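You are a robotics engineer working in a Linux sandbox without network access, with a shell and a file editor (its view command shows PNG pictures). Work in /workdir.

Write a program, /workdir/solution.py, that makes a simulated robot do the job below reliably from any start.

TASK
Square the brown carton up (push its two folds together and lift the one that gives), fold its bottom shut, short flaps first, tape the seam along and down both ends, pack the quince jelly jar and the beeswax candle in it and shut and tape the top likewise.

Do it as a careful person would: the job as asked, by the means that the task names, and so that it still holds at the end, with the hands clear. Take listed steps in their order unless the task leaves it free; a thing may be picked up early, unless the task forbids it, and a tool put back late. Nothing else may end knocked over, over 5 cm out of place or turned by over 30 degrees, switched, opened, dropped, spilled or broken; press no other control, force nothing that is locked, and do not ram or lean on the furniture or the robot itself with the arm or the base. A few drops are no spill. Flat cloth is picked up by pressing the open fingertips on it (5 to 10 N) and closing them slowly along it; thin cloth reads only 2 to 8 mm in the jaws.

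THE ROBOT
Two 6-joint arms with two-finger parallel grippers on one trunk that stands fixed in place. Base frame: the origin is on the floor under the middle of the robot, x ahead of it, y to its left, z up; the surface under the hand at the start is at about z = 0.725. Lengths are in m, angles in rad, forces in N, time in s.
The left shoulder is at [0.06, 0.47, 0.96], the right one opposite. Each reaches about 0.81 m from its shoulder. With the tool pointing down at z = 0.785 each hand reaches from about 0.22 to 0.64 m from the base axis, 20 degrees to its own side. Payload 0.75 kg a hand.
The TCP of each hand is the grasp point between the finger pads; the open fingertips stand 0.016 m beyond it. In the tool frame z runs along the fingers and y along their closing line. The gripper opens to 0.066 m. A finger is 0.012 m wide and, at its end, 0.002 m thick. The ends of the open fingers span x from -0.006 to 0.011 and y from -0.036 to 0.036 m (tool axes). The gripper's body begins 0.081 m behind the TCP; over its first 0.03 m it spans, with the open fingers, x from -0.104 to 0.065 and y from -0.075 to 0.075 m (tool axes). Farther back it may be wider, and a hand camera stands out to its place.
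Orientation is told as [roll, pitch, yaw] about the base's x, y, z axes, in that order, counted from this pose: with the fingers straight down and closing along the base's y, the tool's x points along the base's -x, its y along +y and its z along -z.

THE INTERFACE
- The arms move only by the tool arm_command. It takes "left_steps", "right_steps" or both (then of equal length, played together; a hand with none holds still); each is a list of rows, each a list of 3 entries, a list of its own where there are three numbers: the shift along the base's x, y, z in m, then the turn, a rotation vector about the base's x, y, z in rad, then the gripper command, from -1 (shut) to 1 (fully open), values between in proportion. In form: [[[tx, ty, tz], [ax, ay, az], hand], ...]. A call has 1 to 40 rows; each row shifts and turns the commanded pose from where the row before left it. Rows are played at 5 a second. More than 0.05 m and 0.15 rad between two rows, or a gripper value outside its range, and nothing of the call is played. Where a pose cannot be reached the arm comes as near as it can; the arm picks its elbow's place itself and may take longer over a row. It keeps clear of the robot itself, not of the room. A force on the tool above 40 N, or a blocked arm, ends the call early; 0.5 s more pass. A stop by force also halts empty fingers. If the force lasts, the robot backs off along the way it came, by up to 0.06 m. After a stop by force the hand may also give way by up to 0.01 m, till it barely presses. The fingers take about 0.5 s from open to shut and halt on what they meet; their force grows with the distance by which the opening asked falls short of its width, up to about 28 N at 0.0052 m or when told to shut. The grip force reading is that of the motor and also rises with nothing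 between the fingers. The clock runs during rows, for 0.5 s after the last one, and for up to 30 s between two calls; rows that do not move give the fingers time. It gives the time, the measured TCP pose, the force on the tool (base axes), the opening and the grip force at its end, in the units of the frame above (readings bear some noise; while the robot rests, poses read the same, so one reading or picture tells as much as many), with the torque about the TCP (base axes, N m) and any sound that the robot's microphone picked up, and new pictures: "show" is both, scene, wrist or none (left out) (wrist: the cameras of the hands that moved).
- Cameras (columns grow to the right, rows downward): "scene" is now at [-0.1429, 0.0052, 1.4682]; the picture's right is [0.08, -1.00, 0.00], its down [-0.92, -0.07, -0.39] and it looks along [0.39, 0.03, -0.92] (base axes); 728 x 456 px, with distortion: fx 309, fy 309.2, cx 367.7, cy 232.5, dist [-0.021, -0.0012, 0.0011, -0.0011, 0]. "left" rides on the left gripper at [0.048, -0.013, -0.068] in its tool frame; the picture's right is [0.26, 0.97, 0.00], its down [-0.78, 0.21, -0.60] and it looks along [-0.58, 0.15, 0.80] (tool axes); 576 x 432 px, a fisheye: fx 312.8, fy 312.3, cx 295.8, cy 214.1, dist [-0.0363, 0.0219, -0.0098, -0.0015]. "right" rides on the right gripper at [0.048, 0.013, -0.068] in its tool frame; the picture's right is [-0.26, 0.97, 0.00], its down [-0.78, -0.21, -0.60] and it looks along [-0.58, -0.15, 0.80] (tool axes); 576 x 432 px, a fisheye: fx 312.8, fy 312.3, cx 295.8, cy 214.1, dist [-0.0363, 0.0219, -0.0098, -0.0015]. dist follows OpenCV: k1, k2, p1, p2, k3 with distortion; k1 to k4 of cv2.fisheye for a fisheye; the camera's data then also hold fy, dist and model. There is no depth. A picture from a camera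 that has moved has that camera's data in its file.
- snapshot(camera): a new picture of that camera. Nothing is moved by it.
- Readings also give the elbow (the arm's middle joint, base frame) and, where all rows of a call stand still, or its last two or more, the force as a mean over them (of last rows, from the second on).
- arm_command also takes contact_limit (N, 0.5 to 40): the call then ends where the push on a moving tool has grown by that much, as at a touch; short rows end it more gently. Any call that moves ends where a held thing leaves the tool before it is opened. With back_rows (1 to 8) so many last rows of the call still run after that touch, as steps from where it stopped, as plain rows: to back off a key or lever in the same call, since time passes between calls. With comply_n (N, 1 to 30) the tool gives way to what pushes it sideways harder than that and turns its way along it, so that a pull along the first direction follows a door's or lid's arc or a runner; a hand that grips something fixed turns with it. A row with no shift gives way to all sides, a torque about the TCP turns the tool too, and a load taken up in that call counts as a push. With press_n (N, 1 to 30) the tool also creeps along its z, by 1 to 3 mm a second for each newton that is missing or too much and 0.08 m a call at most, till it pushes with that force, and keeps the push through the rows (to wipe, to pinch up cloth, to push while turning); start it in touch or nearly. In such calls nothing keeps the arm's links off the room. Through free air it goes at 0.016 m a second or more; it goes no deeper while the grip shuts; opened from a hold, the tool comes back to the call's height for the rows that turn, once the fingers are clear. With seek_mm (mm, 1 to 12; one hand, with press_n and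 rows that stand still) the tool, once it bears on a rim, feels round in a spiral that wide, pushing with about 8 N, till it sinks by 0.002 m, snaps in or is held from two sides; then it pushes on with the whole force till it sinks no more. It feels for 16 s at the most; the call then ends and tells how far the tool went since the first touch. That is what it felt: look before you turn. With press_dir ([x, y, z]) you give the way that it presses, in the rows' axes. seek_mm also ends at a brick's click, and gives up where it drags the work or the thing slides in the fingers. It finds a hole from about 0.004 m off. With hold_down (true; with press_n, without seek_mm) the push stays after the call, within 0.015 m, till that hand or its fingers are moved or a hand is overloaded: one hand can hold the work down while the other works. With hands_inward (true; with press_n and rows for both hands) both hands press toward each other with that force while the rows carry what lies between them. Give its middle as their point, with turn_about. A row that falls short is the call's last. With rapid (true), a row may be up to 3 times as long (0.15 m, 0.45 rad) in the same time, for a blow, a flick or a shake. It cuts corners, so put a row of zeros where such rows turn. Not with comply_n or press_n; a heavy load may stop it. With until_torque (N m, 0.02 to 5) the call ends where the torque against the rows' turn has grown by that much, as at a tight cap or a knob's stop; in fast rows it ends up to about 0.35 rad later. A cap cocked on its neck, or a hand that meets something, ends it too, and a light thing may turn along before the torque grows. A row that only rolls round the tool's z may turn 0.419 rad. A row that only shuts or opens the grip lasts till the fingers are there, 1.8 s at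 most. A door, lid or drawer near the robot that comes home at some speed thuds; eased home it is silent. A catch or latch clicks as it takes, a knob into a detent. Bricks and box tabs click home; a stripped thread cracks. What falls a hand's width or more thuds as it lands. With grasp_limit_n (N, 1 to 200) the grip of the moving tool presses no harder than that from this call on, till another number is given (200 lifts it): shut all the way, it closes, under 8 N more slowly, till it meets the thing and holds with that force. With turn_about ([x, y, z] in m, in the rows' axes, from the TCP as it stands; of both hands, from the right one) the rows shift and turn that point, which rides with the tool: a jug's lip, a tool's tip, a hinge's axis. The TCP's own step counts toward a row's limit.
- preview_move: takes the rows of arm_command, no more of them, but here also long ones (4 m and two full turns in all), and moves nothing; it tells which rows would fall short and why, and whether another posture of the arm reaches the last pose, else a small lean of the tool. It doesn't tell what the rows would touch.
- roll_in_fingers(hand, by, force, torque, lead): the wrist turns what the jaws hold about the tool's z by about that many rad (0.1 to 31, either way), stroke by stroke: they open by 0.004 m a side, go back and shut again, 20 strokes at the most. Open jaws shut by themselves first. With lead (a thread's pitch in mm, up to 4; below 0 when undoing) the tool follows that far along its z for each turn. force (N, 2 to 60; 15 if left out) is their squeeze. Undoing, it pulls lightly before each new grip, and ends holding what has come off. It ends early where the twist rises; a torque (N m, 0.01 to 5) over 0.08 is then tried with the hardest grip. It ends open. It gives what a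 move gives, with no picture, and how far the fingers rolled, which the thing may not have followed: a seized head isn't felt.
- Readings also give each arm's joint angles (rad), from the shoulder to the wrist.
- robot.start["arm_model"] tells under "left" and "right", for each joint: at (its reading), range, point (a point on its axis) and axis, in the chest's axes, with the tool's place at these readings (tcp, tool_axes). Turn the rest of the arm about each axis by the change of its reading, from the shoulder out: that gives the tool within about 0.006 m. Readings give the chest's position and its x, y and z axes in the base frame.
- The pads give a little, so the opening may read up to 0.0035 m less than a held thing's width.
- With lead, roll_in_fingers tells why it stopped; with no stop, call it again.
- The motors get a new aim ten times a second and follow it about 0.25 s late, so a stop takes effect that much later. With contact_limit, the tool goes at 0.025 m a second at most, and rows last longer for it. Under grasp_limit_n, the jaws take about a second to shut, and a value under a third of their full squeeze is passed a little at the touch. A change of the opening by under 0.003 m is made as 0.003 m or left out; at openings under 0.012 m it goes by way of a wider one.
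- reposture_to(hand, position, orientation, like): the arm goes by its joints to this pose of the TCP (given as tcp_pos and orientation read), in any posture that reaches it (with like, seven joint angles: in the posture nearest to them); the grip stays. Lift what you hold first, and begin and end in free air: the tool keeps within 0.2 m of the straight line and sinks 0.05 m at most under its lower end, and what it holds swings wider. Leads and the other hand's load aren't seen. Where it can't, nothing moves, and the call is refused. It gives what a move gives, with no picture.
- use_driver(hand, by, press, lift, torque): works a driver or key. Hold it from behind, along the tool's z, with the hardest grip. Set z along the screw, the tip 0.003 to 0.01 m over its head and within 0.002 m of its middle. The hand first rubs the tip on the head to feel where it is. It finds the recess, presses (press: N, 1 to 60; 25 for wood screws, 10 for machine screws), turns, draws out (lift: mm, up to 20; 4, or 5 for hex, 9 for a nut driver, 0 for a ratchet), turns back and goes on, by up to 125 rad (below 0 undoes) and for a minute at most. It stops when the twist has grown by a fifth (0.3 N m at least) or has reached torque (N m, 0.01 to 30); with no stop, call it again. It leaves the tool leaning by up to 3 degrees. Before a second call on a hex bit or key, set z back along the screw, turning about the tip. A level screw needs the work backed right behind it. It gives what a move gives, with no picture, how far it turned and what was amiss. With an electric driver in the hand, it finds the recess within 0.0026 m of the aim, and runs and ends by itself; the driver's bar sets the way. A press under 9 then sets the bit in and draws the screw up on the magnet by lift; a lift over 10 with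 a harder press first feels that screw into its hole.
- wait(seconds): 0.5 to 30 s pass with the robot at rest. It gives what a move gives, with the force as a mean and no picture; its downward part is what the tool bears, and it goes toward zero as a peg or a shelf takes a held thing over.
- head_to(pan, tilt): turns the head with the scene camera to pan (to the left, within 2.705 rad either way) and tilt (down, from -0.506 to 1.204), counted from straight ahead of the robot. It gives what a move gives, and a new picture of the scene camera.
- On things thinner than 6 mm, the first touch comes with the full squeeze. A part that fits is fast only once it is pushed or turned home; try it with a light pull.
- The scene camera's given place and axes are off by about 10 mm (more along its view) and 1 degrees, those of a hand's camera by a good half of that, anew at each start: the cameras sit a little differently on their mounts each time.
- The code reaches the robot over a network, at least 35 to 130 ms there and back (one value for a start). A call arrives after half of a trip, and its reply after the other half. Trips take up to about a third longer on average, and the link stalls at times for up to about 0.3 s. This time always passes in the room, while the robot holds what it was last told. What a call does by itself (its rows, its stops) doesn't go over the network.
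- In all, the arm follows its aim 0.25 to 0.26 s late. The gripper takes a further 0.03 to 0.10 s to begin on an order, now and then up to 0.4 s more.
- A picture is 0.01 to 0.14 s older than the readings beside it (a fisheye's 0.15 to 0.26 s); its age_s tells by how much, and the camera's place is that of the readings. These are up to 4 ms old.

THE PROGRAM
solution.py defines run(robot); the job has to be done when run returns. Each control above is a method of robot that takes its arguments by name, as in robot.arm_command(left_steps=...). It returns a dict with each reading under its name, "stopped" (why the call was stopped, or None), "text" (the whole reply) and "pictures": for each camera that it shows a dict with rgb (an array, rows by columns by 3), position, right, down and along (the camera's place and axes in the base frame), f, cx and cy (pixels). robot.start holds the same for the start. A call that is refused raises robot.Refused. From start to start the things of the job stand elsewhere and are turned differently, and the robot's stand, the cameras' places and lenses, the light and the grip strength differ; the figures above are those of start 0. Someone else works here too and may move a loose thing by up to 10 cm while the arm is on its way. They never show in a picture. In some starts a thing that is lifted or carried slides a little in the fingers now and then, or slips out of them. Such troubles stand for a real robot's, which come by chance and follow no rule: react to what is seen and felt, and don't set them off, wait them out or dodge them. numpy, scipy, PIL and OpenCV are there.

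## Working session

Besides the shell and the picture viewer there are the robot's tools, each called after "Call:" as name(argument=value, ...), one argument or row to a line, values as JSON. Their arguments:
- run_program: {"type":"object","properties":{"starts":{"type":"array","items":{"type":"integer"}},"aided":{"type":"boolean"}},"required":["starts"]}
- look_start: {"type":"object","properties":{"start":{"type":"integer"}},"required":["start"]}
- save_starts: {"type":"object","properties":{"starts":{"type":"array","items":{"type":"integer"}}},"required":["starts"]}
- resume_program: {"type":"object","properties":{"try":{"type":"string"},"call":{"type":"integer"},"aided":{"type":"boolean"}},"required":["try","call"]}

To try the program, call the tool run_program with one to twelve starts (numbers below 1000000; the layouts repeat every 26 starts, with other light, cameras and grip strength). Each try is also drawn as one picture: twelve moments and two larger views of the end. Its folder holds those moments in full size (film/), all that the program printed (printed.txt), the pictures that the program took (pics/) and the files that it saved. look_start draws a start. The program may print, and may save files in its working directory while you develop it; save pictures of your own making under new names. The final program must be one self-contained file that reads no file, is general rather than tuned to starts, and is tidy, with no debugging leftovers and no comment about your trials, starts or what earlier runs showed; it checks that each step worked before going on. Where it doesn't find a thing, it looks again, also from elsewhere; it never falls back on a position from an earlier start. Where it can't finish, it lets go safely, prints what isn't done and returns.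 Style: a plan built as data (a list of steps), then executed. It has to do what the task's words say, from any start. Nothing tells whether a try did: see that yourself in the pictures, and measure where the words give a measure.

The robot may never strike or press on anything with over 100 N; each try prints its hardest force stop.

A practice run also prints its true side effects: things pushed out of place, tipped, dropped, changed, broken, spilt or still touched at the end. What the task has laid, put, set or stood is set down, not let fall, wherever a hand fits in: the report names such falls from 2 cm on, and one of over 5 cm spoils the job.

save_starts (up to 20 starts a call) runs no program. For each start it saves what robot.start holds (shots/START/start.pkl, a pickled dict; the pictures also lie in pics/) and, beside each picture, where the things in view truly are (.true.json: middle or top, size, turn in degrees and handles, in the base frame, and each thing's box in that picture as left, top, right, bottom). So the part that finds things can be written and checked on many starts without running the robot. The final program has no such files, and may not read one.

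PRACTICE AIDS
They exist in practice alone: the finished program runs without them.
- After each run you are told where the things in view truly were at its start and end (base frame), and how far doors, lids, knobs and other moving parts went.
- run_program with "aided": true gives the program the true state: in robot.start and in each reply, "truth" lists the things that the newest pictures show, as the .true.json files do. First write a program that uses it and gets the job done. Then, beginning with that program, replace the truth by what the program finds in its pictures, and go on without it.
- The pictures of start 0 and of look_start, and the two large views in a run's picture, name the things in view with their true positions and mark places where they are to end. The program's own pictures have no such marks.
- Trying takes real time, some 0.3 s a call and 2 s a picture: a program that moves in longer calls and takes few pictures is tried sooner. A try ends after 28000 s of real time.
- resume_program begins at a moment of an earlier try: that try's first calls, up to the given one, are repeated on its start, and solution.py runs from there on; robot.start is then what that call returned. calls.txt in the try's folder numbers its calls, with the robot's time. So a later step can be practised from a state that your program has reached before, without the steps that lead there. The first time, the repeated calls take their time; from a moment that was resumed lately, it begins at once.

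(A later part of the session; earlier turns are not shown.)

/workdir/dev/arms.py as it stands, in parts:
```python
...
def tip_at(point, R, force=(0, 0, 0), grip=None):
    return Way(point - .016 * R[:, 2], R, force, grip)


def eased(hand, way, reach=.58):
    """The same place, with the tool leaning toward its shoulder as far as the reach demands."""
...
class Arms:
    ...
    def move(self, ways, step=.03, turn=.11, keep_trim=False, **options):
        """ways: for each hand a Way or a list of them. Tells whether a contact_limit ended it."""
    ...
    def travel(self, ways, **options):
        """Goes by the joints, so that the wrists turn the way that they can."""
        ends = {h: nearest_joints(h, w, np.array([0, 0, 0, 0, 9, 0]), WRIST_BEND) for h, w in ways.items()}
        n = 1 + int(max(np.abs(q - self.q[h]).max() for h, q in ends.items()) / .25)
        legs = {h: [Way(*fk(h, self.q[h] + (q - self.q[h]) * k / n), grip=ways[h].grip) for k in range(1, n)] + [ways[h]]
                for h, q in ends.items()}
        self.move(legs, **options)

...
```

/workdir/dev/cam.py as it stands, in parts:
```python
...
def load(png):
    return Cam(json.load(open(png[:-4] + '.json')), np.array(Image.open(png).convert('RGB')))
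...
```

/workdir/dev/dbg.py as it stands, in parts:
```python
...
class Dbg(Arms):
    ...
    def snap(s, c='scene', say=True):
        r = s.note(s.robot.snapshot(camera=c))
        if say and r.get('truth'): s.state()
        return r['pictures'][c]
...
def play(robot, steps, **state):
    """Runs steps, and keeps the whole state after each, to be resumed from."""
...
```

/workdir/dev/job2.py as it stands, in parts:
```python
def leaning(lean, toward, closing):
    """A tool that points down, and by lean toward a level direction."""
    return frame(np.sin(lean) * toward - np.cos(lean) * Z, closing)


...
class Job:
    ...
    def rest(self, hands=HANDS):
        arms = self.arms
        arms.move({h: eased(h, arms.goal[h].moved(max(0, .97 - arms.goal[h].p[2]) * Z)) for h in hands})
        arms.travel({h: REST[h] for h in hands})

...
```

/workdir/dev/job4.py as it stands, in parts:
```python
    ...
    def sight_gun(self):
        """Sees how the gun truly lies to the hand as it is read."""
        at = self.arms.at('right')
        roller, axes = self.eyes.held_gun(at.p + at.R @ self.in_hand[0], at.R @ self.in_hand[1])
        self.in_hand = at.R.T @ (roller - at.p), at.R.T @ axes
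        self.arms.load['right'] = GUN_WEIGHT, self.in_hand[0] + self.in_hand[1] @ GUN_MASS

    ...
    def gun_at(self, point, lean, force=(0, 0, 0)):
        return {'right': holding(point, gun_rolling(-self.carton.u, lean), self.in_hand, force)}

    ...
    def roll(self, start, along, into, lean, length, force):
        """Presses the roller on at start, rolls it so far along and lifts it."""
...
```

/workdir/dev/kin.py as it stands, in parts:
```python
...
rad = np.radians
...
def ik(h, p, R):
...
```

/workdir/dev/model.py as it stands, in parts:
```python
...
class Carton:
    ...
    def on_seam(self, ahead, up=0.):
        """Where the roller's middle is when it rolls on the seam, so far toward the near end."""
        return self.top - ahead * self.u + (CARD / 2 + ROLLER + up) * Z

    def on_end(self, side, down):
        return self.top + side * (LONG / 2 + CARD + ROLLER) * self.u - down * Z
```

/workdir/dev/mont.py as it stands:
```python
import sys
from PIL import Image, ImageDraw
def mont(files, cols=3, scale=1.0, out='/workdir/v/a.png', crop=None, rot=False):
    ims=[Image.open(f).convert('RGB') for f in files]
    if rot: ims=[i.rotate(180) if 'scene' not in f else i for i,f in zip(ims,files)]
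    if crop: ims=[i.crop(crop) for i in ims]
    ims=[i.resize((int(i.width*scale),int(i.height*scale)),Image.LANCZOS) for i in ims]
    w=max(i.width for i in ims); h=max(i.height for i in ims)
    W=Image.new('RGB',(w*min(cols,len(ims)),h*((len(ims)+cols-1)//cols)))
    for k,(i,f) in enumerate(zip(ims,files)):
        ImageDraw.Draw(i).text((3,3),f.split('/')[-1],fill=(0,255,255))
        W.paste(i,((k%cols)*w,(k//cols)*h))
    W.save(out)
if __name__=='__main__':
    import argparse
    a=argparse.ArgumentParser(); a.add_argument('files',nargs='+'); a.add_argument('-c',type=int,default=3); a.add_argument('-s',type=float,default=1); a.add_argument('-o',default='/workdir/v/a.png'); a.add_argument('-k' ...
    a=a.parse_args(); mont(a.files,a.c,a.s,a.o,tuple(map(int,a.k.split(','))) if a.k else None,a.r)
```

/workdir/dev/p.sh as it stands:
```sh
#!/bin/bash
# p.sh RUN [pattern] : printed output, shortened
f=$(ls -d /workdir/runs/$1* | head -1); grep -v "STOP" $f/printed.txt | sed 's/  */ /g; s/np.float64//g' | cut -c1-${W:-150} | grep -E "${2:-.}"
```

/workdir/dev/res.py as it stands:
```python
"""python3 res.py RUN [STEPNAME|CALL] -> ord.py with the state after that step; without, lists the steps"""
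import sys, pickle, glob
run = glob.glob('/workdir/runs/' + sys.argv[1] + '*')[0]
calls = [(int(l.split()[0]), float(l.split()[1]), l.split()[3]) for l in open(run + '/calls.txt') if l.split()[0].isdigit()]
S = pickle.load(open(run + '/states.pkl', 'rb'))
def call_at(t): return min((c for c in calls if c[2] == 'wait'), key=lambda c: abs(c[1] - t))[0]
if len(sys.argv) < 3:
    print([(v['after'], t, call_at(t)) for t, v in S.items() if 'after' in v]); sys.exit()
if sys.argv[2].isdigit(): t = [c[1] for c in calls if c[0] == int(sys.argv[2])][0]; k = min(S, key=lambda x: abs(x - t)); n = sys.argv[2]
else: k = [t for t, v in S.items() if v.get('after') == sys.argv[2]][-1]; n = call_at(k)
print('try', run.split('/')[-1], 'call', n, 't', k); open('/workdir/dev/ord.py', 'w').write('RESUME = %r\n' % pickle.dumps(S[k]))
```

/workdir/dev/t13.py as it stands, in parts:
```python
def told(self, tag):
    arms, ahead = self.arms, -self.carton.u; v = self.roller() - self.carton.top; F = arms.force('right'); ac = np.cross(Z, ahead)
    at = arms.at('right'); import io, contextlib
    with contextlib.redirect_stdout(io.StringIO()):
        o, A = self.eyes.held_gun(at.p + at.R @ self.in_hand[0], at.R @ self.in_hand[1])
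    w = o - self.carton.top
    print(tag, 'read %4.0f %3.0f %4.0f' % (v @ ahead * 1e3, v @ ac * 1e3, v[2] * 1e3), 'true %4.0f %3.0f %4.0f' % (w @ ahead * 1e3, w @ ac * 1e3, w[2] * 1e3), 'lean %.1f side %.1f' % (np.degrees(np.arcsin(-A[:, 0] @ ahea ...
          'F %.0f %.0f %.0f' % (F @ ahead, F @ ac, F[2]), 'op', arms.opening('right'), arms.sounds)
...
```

Call:
resume_program(
  try="070_start0",
  call=433,
  aided=true,
)

```text
start 0: the program ran to its end; ended at 690 s after 38 calls; force stops 0; side effects: gift carton back top is still touched; gift carton front top is still touched; gift tape gun is still touched; picture: runs/071_start0/film.png
truly, at the start (base frame, m): brown carton middle [0.354, 0.005, 0.727], turned -75.0 degrees; quince jelly jar middle [0.427, 0.326, 0.763], turned -84.0 degrees; brown carton inside top [0.311, -0.007, 0.793], turned -75.0 degrees; beeswax candle middle [0.337, 0.317, 0.76], turned 6.0 degrees; brown carton left bottom flap middle [0.268, 0.018, 0.733], turned to 0.0 degrees (shut 90.0, open 0.0); brown carton front bottom flap middle [0.273, -0.017, 0.727], turned to 0.0 degrees (shut 90.0, open 0.0); brown carton left wall middle [0.345, 0.039, 0.733], turned to 2.0 degrees (shut 90.0, open 0.0); brown carton back bottom flap middle [0.306, -0.142, 0.735], turned to 0.0 degrees (shut 90.0, open 0.0); brown carton left top flap middle [0.423, 0.059, 0.733], turned to 0.0 degrees (shut 90.0, open 0.0); brown carton back wall middle [0.387, -0.121, 0.735], turned to 178.0 degrees (shut 90.0, open 0.0); brown carton front top flap middle [0.435, 0.026, 0.727], turned to 0.0 degrees (shut 90.0, open 0.0); gift tray middle [0.382, 0.321, 0.732], turned -84.0 degrees; brown carton back top flap middle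 [0.468, -0.1, 0.735], turned to 0.0 degrees (shut 90.0, open 0.0); green tape gun middle [0.383, -0.346, 0.754], turned 7.0 degrees
truly, at the end (base frame, m): brown carton middle [0.463, 0.009, 0.777], turned -36.0 degrees; brown carton left top flap middle [0.371, -0.005, 0.816], turned to 103.5 degrees (shut 90.0, open 0.0); brown carton front top flap middle [0.444, -0.018, 0.828], turned to 89.6 degrees (shut 90.0, open 0.0); brown carton left wall middle [0.344, 0.013, 0.777], turned to 87.2 degrees (shut 90.0, open 0.0); brown carton back top flap middle [0.409, -0.076, 0.828], turned to 90.9 degrees (shut 90.0, open 0.0); green tape gun middle [0.596, -0.156, 0.99], turned 100.0 degrees; brown carton back wall middle [0.39, -0.103, 0.777], turned to 92.8 degrees (shut 90.0, open 0.0); brown carton front bottom flap middle [0.444, -0.018, 0.727], turned to 90.4 degrees (shut 90.0, open 0.0); brown carton right top flap middle [0.483, -0.09, 0.814], turned to 107.6 degrees (shut 90.0, open 0.0); brown carton right wall middle [0.509, -0.107, 0.777], turned to 87.2 degrees (shut 90.0, open 0.0); carton leaflet middle [0.747, -0.074, 0.858], turned -106.0 degrees; gift tray middle [0.382, 0.322, 0.732], turned -85.0 degrees
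truly, parts that move: brown carton left bottom flap turns from 90 (shut) to 0 (open) degrees: 0 at the start, 0 to 101.6 on the way, 100.7 at the end; brown carton front bottom flap turns from 90 (shut) to 0 (open) degrees: 0 at the start, 0 to 90.7 on the way, 90.4 at the end; brown carton left wall turns from 90 (shut) to 0 (open) degrees: 2 at the start, 2 to 87.3 on the way, 87.2 at the end; brown carton back bottom flap turns from 90 (shut) to 0 (open) degrees: 0 at the start, 0 to 0 on the way, 0 at the end; brown carton left top flap turns from 90 (shut) to 0 (open) degrees: 0 at the start, -0.1 to 172 on the way, 103.5 at the end; brown carton back wall turns from 90 (shut) to 0 (open) degrees: 178 at the start, 92.8 to 178 on the way, 92.8 at the end; brown carton front top flap turns from 90 (shut) to 0 (open) degrees: 0 at the start, 0 to 90.8 on the way, 89.6 at the end; brown carton back top flap turns from 90 (shut) to 0 (open) degrees: 0 at the start, 0 to 90.9 on the way, 90.9 at the end
   gun seen True off [-2.  1. -6.] [-0.   1.7  0.5]
off read -127  -0  -52 true -127   2  -52 lean -10.3 side -0.6 F 3 4 -4 op 0.0215 []
press read  -99  -3  -55 true -118  -7  -64 lean -5.3 side 0.8 F -6 -4 -4 op 0.0226 []
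   )) heard: rip
press read  -96  -2  -54 true -119  -7  -64 lean -4.0 side 1.1 F -7 -4 -5 op 0.0226 ['rip']
press read  -93  -1  -54 true -119  -7  -64 lean -2.7 side 1.3 F -8 -5 -4 op 0.0229 ['rip']
roll read  -93   0  -49 true -119  -6  -59 lean -2.6 side 1.2 F -5 -1 -7 op 0.0229 ['rip']
roll read  -92   1  -45 true -120  -7  -55 lean -2.2 side 1.5 F -6 -1 -7 op 0.0229 ['rip']
   )) heard: snap, rip
roll read  -93   1  -38 true -120  -7  -48 lean -2.2 side 1.5 F -5 -0 -7 op 0.0229 ['rip', 'snap', 'rip']
roll read  -92  -0  -31 true -119  -8  -42 lean -2.6 side 1.2 F -6 -1 -6 op 0.0229 ['rip', 'snap', 'rip']
   )) heard: rip
roll read  -92  -0  -26 true -119  -8  -36 lean -2.6 side 1.2 F -6 -1 -7 op 0.0229 ['rip', 'snap', 'rip', 'rip']
roll read  -92  -1  -20 true -119  -8  -30 lean -2.6 side 1.2 F -5 -2 -6 op 0.0229 ['rip', 'snap', 'rip', 'rip']
roll read  -92  -1  -14 true -119  -8  -22 lean -2.7 side 1.2 F -6 -1 -5 op 0.0229 ['rip', 'snap', 'rip', 'rip']
   )) heard: rip
roll read  -92  -2   -8 true -119  -9  -18 lean -2.6 side 1.2 F -5 -1 -8 op 0.0229 ['rip', 'snap', 'rip', 'rip', 'rip']
lift read  -99   0   -5 true -119 -11  -13 lean -4.3 side 2.5 F -3 -1 -6 op 0.0226 ['rip', 'snap', 'rip', 'rip', 'rip']
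lift read -113  -0    1 true -128 -17   -7 lean -5.2 side 4.9 F 2 4 -5 op 0.0218 ['rip', 'snap', 'rip', 'rip', 'rip']
up read -127  -1   32 true -140 -21   25 lean -5.9 side 5.8 F 3 4 -6 op 0.0218 ['rip', 'snap', 'rip', 'rip', 'rip']
   TRUE wall 87 b[? ? 90 ?] t[104 108 90 91] ton [0.463, 0.009, 0.777] y-36.0 t90
```

```bash
cd /workdir/dev; tail -3 ../runs/071_start0/calls.txt; python3 res.py 070 look; cat > t14.py <<'E'
def run(robot):
    j = play(robot, [])
    arms, box = j.arms, j.carton
    R = leaning(rad(35), -box.u + .0 * Y, box.d)
    for R in (leaning(rad(20), -box.u, box.d), leaning(rad(20), -box.u, -box.d)):
        w = eased('right', tip_at(box.top + .2 * box.u - .04 * box.d + .03 * Z, R))
        print(np.degrees(ik('right', w.p, w.R)[0]))
        try:
            arms.travel({'right': w}); arms.snap('right')
        except Trouble as e: print(e)
    j.rest(); arms.snap()
    w = eased('left', tip_at(box.top - .17 * box.u + .0 * box.d + .04 * Z, leaning(rad(20), box.u, box.d)))
    arms.travel({'left': w}); arms.snap('left')
E
./mk.sh ord.py model.py truth.py job1.py job2.py job3.py job4.py job5.py t14.py;  NEAR=.03 python3 mock.py ../runs/070_start0 -1 2>&1 | tail
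```

```text
469 689.9 s arm_command
470 689.9 s snapshot
471 690.0 s snapshot
try 070_start0 call 528 t 814.1
[21.603 51.231 45.918 17.874 82.576 54.589]
   TRUE wall 87 b[101 101 90 ?] t[104 104 91 91] ton [0.464, 0.008, 0.777] y-36.0 t90
[  21.603   51.231   45.918   17.874   82.576 -125.411]
   TRUE wall 87 b[101 101 90 ?] t[104 104 91 91] ton [0.464, 0.008, 0.777] y-36.0 t90
   TRUE wall 87 b[101 101 90 ?] t[104 104 91 91] ton [0.464, 0.008, 0.777] y-36.0 t90
   TRUE wall 87 b[101 101 90 ?] t[104 104 91 91] ton [0.464, 0.008, 0.777] y-36.0 t90
```

Call:
resume_program(
  try="070_start0",
  call=528,
  aided=true,
)

```text
start 0: the program ran to its end; ended at 838 s after 9 calls; force stops 0; side effects: none; picture: runs/072_start0/film.png
truly, at the start (base frame, m): brown carton middle [0.354, 0.005, 0.727], turned -75.0 degrees; quince jelly jar middle [0.427, 0.326, 0.763], turned -84.0 degrees; brown carton inside top [0.311, -0.007, 0.793], turned -75.0 degrees; beeswax candle middle [0.337, 0.317, 0.76], turned 6.0 degrees; brown carton left bottom flap middle [0.268, 0.018, 0.733], turned to 0.0 degrees (shut 90.0, open 0.0); brown carton front bottom flap middle [0.273, -0.017, 0.727], turned to 0.0 degrees (shut 90.0, open 0.0); brown carton left wall middle [0.345, 0.039, 0.733], turned to 2.0 degrees (shut 90.0, open 0.0); brown carton back bottom flap middle [0.306, -0.142, 0.735], turned to 0.0 degrees (shut 90.0, open 0.0); brown carton left top flap middle [0.423, 0.059, 0.733], turned to 0.0 degrees (shut 90.0, open 0.0); brown carton back wall middle [0.387, -0.121, 0.735], turned to 178.0 degrees (shut 90.0, open 0.0); brown carton front top flap middle [0.435, 0.026, 0.727], turned to 0.0 degrees (shut 90.0, open 0.0);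 gift tray middle [0.382, 0.321, 0.732], turned -84.0 degrees; brown carton back top flap middle [0.468, -0.1, 0.735], turned to 0.0 degrees (shut 90.0, open 0.0); green tape gun middle [0.383, -0.346, 0.754], turned 7.0 degrees
truly, at the end (base frame, m): brown carton middle [0.464, 0.008, 0.777], turned -36.0 degrees; brown carton inside top [0.424, -0.045, 0.733], turned -36.0 degrees; brown carton left top flap middle [0.371, -0.005, 0.816], turned to 103.5 degrees (shut 90.0, open 0.0); brown carton left wall middle [0.344, 0.013, 0.777], turned to 87.3 degrees (shut 90.0, open 0.0); brown carton front top flap middle [0.444, -0.018, 0.828], turned to 90.7 degrees (shut 90.0, open 0.0); brown carton back top flap middle [0.409, -0.076, 0.828], turned to 90.8 degrees (shut 90.0, open 0.0); brown carton back wall middle [0.39, -0.103, 0.777], turned to 92.7 degrees (shut 90.0, open 0.0); green tape gun middle [0.379, -0.349, 0.754], turned 2.0 degrees; brown carton right top flap middle [0.482, -0.089, 0.816], turned to 104.1 degrees (shut 90.0, open 0.0); brown carton right wall middle [0.509, -0.107, 0.777], turned to 87.3 degrees (shut 90.0, open 0.0); gift tray middle [0.382, 0.322, 0.732], turned -85.0 degrees
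truly, parts that move: brown carton left bottom flap turns from 90 (shut) to 0 (open) degrees: 0 at the start, 0 to 0 on the way, 0 at the end; brown carton front bottom flap turns from 90 (shut) to 0 (open) degrees: 0 at the start, 0 to 0 on the way, 0 at the end; brown carton left wall turns from 90 (shut) to 0 (open) degrees: 2 at the start, 2 to 87.3 on the way, 87.3 at the end; brown carton back bottom flap turns from 90 (shut) to 0 (open) degrees: 0 at the start, 0 to 0 on the way, 0 at the end; brown carton left top flap turns from 90 (shut) to 0 (open) degrees: 0 at the start, 0 to 103.5 on the way, 103.5 at the end; brown carton back wall turns from 90 (shut) to 0 (open) degrees: 178 at the start, 92.7 to 178 on the way, 92.7 at the end; brown carton front top flap turns from 90 (shut) to 0 (open) degrees: 0 at the start, 0 to 90.8 on the way, 90.7 at the end; brown carton back top flap turns from 90 (shut) to 0 (open) degrees: 0 at the start, 0 to 90.9 on the way, 90.8 at the end
[21.603 51.231 45.918 17.874 82.576 54.589]
   TRUE wall 87 b[? 101 ? ?] t[104 104 91 91] ton [0.464, 0.008, 0.777] y-36.0 t90
[  21.603   51.231   45.918   17.874   82.576 -125.411]
   TRUE wall 87 b[? 101 ? ?] t[104 104 91 91] ton [0.464, 0.008, 0.777] y-36.0 t90
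   TRUE wall 87 b[? 101 ? ?] t[104 104 91 91] ton [0.464, 0.008, 0.777] y-36.0 t90
   TRUE wall 87 b[? ? ? ?] t[104 104 91 91] ton [0.464, 0.008, 0.777] y-36.0 t90
```

```bash
cd /workdir/dev; ls ../runs/072_start0/pics/*.png; python3 mont.py $(ls ../runs/072_start0/pics/*.png | tail -4) -c 2
```

```text
../runs/072_start0/pics/590_right.png
../runs/072_start0/pics/593_right.png
../runs/072_start0/pics/596_scene.png
../runs/072_start0/pics/598_left.png
```

View /workdir/v/a.png

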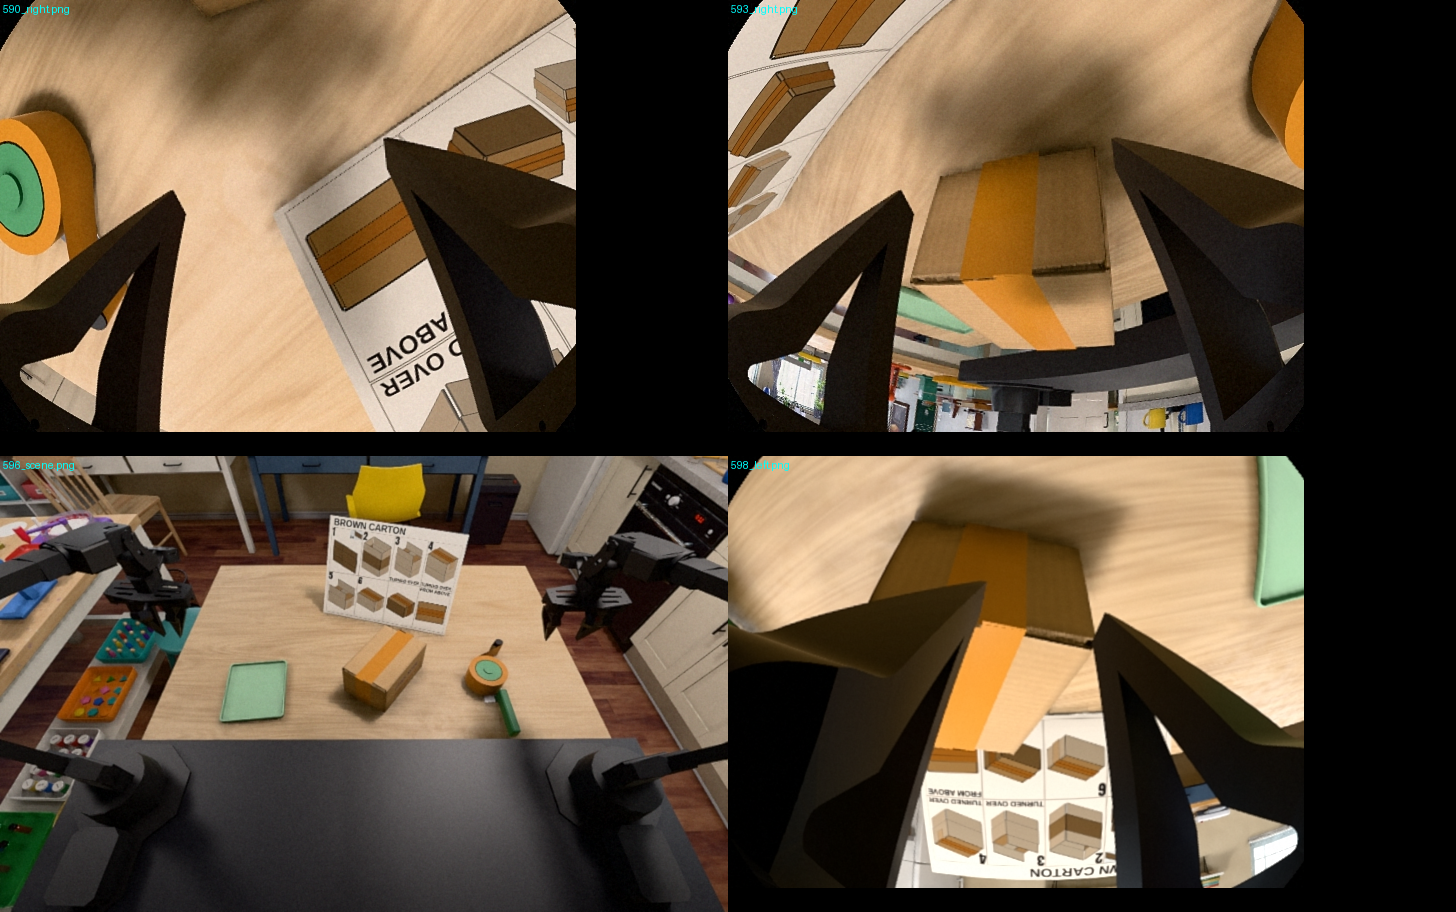

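```bash
cd /workdir/dev; python3 res.py 071 469; sed -n 1,9p t13.py > t15.py; cat >> t15.py <<'E'
def run(robot):
    j = play(robot, [])
    return
E
python3 - <<'E'
import pickle
S=pickle.load(open('/workdir/runs/071_start0/states.pkl','rb'))
print(list(S)[-5:], list(S[list(S)[-1]].keys()))
E
```

```text
try 071_start0 call 469 t 689.9
[684.9, 686.0, 687.2, 688.4, 689.9] ['T', 'sounds', 'order', 'goal', 'q', 'lead', 'trim', 'grip', 'load']
```

```bash
cd /workdir/dev; python3 - <<'E'
import pickle
S=pickle.load(open('/workdir/runs/071_start0/states.pkl','rb'))[689.9]
A=pickle.load(open('/workdir/runs/070_start0/states.pkl','rb'))[664.6]
S['jobstate']=A['jobstate']; S['eyestate']=A['eyestate']
open('/workdir/dev/ord.py', 'w').write('RESUME = %r\n' % pickle.dumps(S))
E
sed -n 1,9p t13.py > t15.py; cat >> t15.py <<'E'
def run(robot):
    j = play(robot, [])
    arms, box = j.arms, j.carton
    def go(tag, *a):
        print('---', tag); arms.sounds.clear(); j.roll(*a)
    j.sight_gun()
    go('second pass far wall', box.on_end(1, .034), Z, -box.u, -10, .03, 6.5)
    arms.move(j.gun_at(box.on_seam(-.128, .014), -10), step=.01)
    go('gap: from -65', box.on_seam(-.062), -box.u, -Z, -5, .012, 7)
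    go('fill: from -96', box.on_seam(-.094), -box.u, -Z, -5, .042, 7)
    go('again: from -96', box.on_seam(-.094), -box.u, -Z, -5, .042, 7)
    for up in (.04, .07, .1):
        arms.move(j.gun_at(box.on_seam(-.06, up), -5), step=.01); j.told('up')
    go('after lift: from -96', box.on_seam(-.094), -box.u, -Z, -5, .042, 7)
    arms.move(j.gun_at(box.on_seam(-.06, .03), -5), step=.01)
    arms.move(j.gun_at(box.on_seam(-.15) - .1 * box.d, -10), step=.02); j.told('aside')
    go('far wall again', box.on_end(1, .034), Z, -box.u, -10, .03, 6.5)
E
./mk.sh ord.py model.py truth.py job1.py job2.py job3.py job4.py job5.py t15.py;  NEAR=.005 python3 mock.py ../runs/071_start0 -1 2>&1 | grep -E '##|!!!|STEP|Error|Trouble|line'
```

```text
(no output)
```

Call:
resume_program(
  try="071_start0",
  call=469,
  aided=true,
)

```text
start 0: the program ran to its end; ended at 763 s after 92 calls; force stops 0; side effects: gift carton back top is still touched; gift tape gun is still touched; picture: runs/073_start0/film.png
truly, at the start (base frame, m): brown carton middle [0.354, 0.005, 0.727], turned -75.0 degrees; quince jelly jar middle [0.427, 0.326, 0.763], turned -84.0 degrees; brown carton inside top [0.311, -0.007, 0.793], turned -75.0 degrees; beeswax candle middle [0.337, 0.317, 0.76], turned 6.0 degrees; brown carton left bottom flap middle [0.268, 0.018, 0.733], turned to 0.0 degrees (shut 90.0, open 0.0); brown carton front bottom flap middle [0.273, -0.017, 0.727], turned to 0.0 degrees (shut 90.0, open 0.0); brown carton left wall middle [0.345, 0.039, 0.733], turned to 2.0 degrees (shut 90.0, open 0.0); brown carton back bottom flap middle [0.306, -0.142, 0.735], turned to 0.0 degrees (shut 90.0, open 0.0); brown carton left top flap middle [0.423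, 0.059, 0.733], turned to 0.0 degrees (shut 90.0, open 0.0); brown carton back wall middle [0.387, -0.121, 0.735], turned to 178.0 degrees (shut 90.0, open 0.0); brown carton front top flap middle [0.435, 0.026, 0.727], turned to 0.0 degrees (shut 90.0, open 0.0); gift tray middle [0.382, 0.321, 0.732], turned -84.0 degrees; brown carton back top flap middle [0.468, -0.1, 0.735], turned to 0.0 degrees (shut 90.0, open 0.0); green tape gun middle [0.383, -0.346, 0.754], turned 7.0 degrees
truly, at the end (base frame, m): brown carton middle [0.463, 0.009, 0.777], turned -36.0 degrees; beeswax candle middle [0.407, -0.063, 0.759], turned 62.0 degrees; brown carton left top flap middle [0.371, -0.005, 0.816], turned to 103.5 degrees (shut 90.0, open 0.0); brown carton left wall middle [0.344, 0.013, 0.777], turned to 87.2 degrees (shut 90.0, open 0.0); brown carton front top flap middle [0.444, -0.018, 0.828], turned to 90.7 degrees (shut 90.0, open 0.0); brown carton back top flap middle [0.409, -0.076, 0.828], turned to 90.9 degrees (shut 90.0, open 0.0); green tape gun middle [0.583, -0.153, 0.959], turned 120.0 degrees; brown carton back wall middle [0.389, -0.103, 0.777], turned to 92.8 degrees (shut 90.0, open 0.0); brown carton right top flap middle [0.482, -0.09, 0.814], turned to 107.6 degrees (shut 90.0, open 0.0); brown carton right bottom flap middle [0.481, -0.089, 0.737], turned to 100.7 degrees (shut 90.0, open 0.0); brown carton right wall middle [0.508, -0.107, 0.777], turned to 87.2 degrees (shut 90.0, open 0.0); carton leaflet middle [0.747, -0.074, 0.858], turned -106.0 degrees; gift tray middle [0.382, 0.322, 0.732], turned -85.0 degrees
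truly, parts that move: brown carton left bottom flap turns from 90 (shut) to 0 (open) degrees: 0 at the start, 0 to 0 on the way, 0 at the end; brown carton front bottom flap turns from 90 (shut) to 0 (open) degrees: 0 at the start, 0 to 0 on the way, 0 at the end; brown carton left wall turns from 90 (shut) to 0 (open) degrees: 2 at the start, 2 to 87.2 on the way, 87.2 at the end; brown carton back bottom flap turns from 90 (shut) to 0 (open) degrees: 0 at the start, 0 to 0 on the way, 0 at the end; brown carton left top flap turns from 90 (shut) to 0 (open) degrees: 0 at the start, 0 to 103.5 on the way, 103.5 at the end; brown carton back wall turns from 90 (shut) to 0 (open) degrees: 178 at the start, 92.8 to 178 on the way, 92.8 at the end; brown carton front top flap turns from 90 (shut) to 0 (open) degrees: 0 at the start, 0 to 90.8 on the way, 90.7 at the end; brown carton back top flap turns from 90 (shut) to 0 (open) degrees: 0 at the start, 0 to 90.9 on the way, 90.9 at the end
ide -0.5 F -3 -4 4 op 0.0215 ['snap', 'rip', 'rip']
   )) heard: rip
roll read  -54   4    9 true  -51   4   10 lean -5.1 side -0.4 F -2 -5 2 op 0.0215 ['snap', 'rip', 'rip', 'rip']
   )) heard: rip
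lifted read  -52  -1   28 true  -49  -1   29 lean -5.4 side 0.1 F 0 -1 -6 op 0.0215 ['snap', 'rip', 'rip', 'rip', 'rip']
--- again: from -96
   gun seen True off [-1. -2.  0.] [-0.  -0.1 -0.5]
   )) heard: rip
press read  -92   4   11 true  -92   6   11 lean -5.6 side -0.8 F -2 -2 2 op 0.0215 ['rip']
press read  -93   3   11 true  -92   5   11 lean -5.6 side -0.8 F 0 -2 3 op 0.0215 ['rip']
   )) heard: rip
roll read  -77   3   10 true  -75   6   11 lean -5.6 side -0.8 F -2 -4 4 op 0.0215 ['rip', 'rip']
   )) heard: rip
roll read  -55   3   10 true  -54   4   10 lean -5.1 side -0.4 F -2 -5 3 op 0.0215 ['rip', 'rip', 'rip']
lifted read  -52   1   25 true  -50   4   26 lean -5.6 side -0.7 F 0 -1 -6 op 0.0215 ['rip', 'rip', 'rip']
up read  -60   1   57 true  -59   2   58 lean -5.5 side 0.1 F 2 5 -6 op 0.0215 ['rip', 'rip', 'rip']
up read  -60   1   86 true  -57   2   87 lean -5.9 side -0.3 F 2 5 -7 op 0.0215 ['rip', 'rip', 'rip']
   )) heard: snap
up read  -61  -0  117 true  -58   2  117 lean -5.9 side -0.3 F 2 5 -6 op 0.0215 ['rip', 'rip', 'rip', 'snap']
--- after lift: from -96
   gun seen True off [-0. -2.  1.] [ 0.  -0.3 -0.6]
   )) heard: rip
press read  -94   6   11 true  -95   6   11 lean -4.2 side -0.7 F -1 -1 2 op 0.0215 ['rip']
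   )) heard: rip
roll read  -77   4   11 true  -78   5   11 lean -4.8 side -0.9 F -3 -4 3 op 0.0215 ['rip', 'rip']
   )) heard: rip
roll read  -53   5   10 true  -52   4   11 lean -5.1 side -0.4 F -2 -4 1 op 0.0215 ['rip', 'rip', 'rip']
lifted read  -50  -0   26 true  -50  -2   27 lean -5.5 side 0.1 F -1 -1 -6 op 0.0215 ['rip', 'rip', 'rip']
   )) heard: snap
aside read -155 102   15 true -155 106   14 lean -10.8 side -0.8 F -1 -0 -3 op 0.0215 ['rip', 'rip', 'rip', 'snap']
--- far wall again
   gun seen True off [1. 1. 0.] [-0.   0.   0.3]
press read  -97  -2  -39 true -117  -5  -47 lean -5.0 side 0.3 F -6 -4 -5 op 0.0226 []
   )) heard: rip
press read  -96   0  -39 true -120  -4  -47 lean -3.7 side 0.6 F -8 -5 -4 op 0.0222 ['rip']
press read  -94   1  -38 true -118  -3  -46 lean -3.2 side 1.0 F -7 -5 -5 op 0.0226 ['rip']
   )) heard: rip
roll read  -94   3  -10 true -118  -4  -18 lean -3.1 side 0.9 F -5 -2 -7 op 0.0226 ['rip', 'rip']
lifted read -113   1   -2 true -131  -6   -9 lean -4.7 side 2.2 F 3 4 -5 op 0.0222 ['rip', 'rip']
```

```bash
cd /workdir/dev; W=170 ./p.sh 073 | head -45
```

```text
 gun seen True off [ 1. 16. -25.] [0.2 7.3 4.9]
--- second pass far wall
 gun seen True off [ 1. 1. -1.] [0. 0.1 0.2]
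 )) heard: rip
press read -108 -1 -39 true -118 -3 -43 lean -7.6 side -0.1 F -7 -6 -4 op 0.0226 ['rip']
press read -107 1 -39 true -120 -0 -44 lean -6.8 side -0.2 F -9 -6 -5 op 0.0229 ['rip']
 )) heard: rip
roll read -107 0 -11 true -119 -1 -15 lean -6.8 side -0.3 F -6 -1 -7 op 0.0229 ['rip', 'rip']
lifted read -124 1 -2 true -126 -8 -4 lean -9.4 side 2.5 F 3 4 -5 op 0.0222 ['rip', 'rip']
--- gap: from -65
 gun seen True off [ 2. 3. -11.] [0.3 3.1 1.1]
 )) heard: snap, rip
press read -66 4 7 true -55 6 11 lean -8.3 side -1.3 F 0 2 1 op 0.0218 ['snap', 'rip']
 )) heard: rip
press read -65 3 5 true -50 8 11 lean -10.1 side -1.8 F -3 -2 6 op 0.0218 ['snap', 'rip', 'rip']
roll read -53 2 4 true -36 7 11 lean -10.1 side -1.8 F -2 -5 2 op 0.0215 ['snap', 'rip', 'rip']
lifted read -49 1 22 true -31 5 28 lean -10.4 side -1.4 F -0 -1 -5 op 0.0215 ['snap', 'rip', 'rip']
--- fill: from -96
 gun seen True off [ -4. -16. 6.] [-0.1 -1.6 -5. ]
 )) heard: snap, rip
press read -95 3 10 true -93 3 11 lean -5.1 side -0.5 F -1 -2 -1 op 0.0215 ['snap', 'rip']
press read -96 2 10 true -93 3 11 lean -6.0 side -0.3 F -2 -2 4 op 0.0218 ['snap', 'rip']
 )) heard: rip
roll read -80 4 9 true -80 5 10 lean -4.2 side -0.5 F -3 -4 4 op 0.0215 ['snap', 'rip', 'rip']
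 )) heard: rip
roll read -54 4 9 true -51 4 10 lean -5.1 side -0.4 F -2 -5 2 op 0.0215 ['snap', 'rip', 'rip', 'rip']
 )) heard: rip
lifted read -52 -1 28 true -49 -1 29 lean -5.4 side 0.1 F 0 -1 -6 op 0.0215 ['snap', 'rip', 'rip', 'rip', 'rip']
--- again: from -96
 gun seen True off [-1. -2. 0.] [-0. -0.1 -0.5]
 )) heard: rip
press read -92 4 11 true -92 6 11 lean -5.6 side -0.8 F -2 -2 2 op 0.0215 ['rip']
press read -93 3 11 true -92 5 11 lean -5.6 side -0.8 F 0 -2 3 op 0.0215 ['rip']
 )) heard: rip
roll read -77 3 10 true -75 6 11 lean -5.6 side -0.8 F -2 -4 4 op 0.0215 ['rip', 'rip']
 )) heard: rip
roll read -55 3 10 true -54 4 10 lean -5.1 side -0.4 F -2 -5 3 op 0.0215 ['rip', 'rip', 'rip']
lifted read -52 1 25 true -50 4 26 lean -5.6 side -0.7 F 0 -1 -6 op 0.0215 ['rip', 'rip', 'rip']
up read -60 1 57 true -59 2 58 lean -5.5 side 0.1 F 2 5 -6 op 0.0215 ['rip', 'rip', 'rip']
up read -60 1 86 true -57 2 87 lean -5.9 side -0.3 F 2 5 -7 op 0.0215 ['rip', 'rip', 'rip']
 )) heard: snap
up read -61 -0 117 true -58 2 117 lean -5.9 side -0.3 F 2 5 -6 op 0.0215 ['rip', 'rip', 'rip', 'snap']
--- after lift: from -96
 gun seen True off [-0. -2. 1.] [ 0. -0.3 -0.6]
 )) heard: rip
```

```bash
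cd /workdir/dev; python3 mont.py ../shots/{0,3,7,12,17,22}/pics/000_scene.png -c 2; python3 - <<'E'
import pickle, json, numpy as np
for n in range(0,26,3):
    st=pickle.load(open(f'/workdir/shots/{n}/start.pkl','rb')); c=json.load(open(f'/workdir/shots/{n}/pics/000_scene.json'))
    print(n, st.get('head pan, tilt'), c['position'], c['f'], c['cx'], c['cy'], c['dist'])
print(st.keys()); print(json.load(open('/workdir/shots/0/pics/000_scene.true.json'))['things'][:2])
E
```

```text
0 [0.082, 1.168] [-0.1429, 0.0052, 1.4682] 309.0 367.7 232.5 [-0.021, -0.0012, 0.0011, -0.0011, 0]
3 [0.335, 0.747] [-0.1181, 0.031, 1.502] 301.0 367.7 232.5 [-0.021, -0.0012, 0.0011, -0.0011, 0]
6 [0.094, 0.972] [-0.1275, 0.0075, 1.4823] 338.3 367.7 232.5 [-0.021, -0.0012, 0.0011, -0.0011, 0]
9 [0.026, 1.093] [-0.1365, 0.0019, 1.4732] 357.7 367.7 232.5 [-0.021, -0.0012, 0.0011, -0.0011, 0]
12 [-0.031, 0.939] [-0.1248, -0.0026, 1.485] 380.9 367.7 232.5 [-0.021, -0.0012, 0.0011, -0.0011, 0]
15 [0.628, 0.915] [-0.1391, 0.0493, 1.487] 315.1 367.7 232.5 [-0.021, -0.0012, 0.0011, -0.0011, 0]
18 [0.337, 0.972] [-0.1317, 0.0264, 1.4823] 332.1 367.7 232.5 [-0.021, -0.0012, 0.0011, -0.0011, 0]
21 [0.112, 1.166] [-0.143, 0.0072, 1.4683] 331.7 367.7 232.5 [-0.021, -0.0012, 0.0011, -0.0011, 0]
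24 [0.276, 1.072] [-0.1374, 0.0197, 1.4747] 319.6 367.7 232.5 [-0.021, -0.0012, 0.0011, -0.0011, 0]
dict_keys(['stopped', 'text', 'clock', 'left_tcp_pos', 'left_orientation', 'left_ft_force', 'left_ft_torque', 'left_opening', 'left_grasp_force', 'left_joint angles', 'left_elbow', 'right_tcp_pos', 'right_orientation', 'right_ft_force', 'right_ft_torque', 'right_opening', 'right_grasp_force', 'right_joint angles', 'right_elbow', 'chest position', 'chest axes', 'head pan, tilt', 'pictures', 'arm_model'])
[{'name': 'brown carton', 'centre': [0.354, 0.005, 0.727], 'size': [0.2, 0.101, 0.004], 'yaw': -75.0, 'tilt': 0, 'foot_top_z': [0.725, 0.728]}, {'name': 'quince jelly jar', 'centre': [0.427, 0.326, 0.763], 'size': [0.05, 0.05, 0.066], 'yaw': -84.0, 'tilt': 0, 'foot_top_z': [0.73, 0.796], 'box': [257, 112, 282, 141]}]
```

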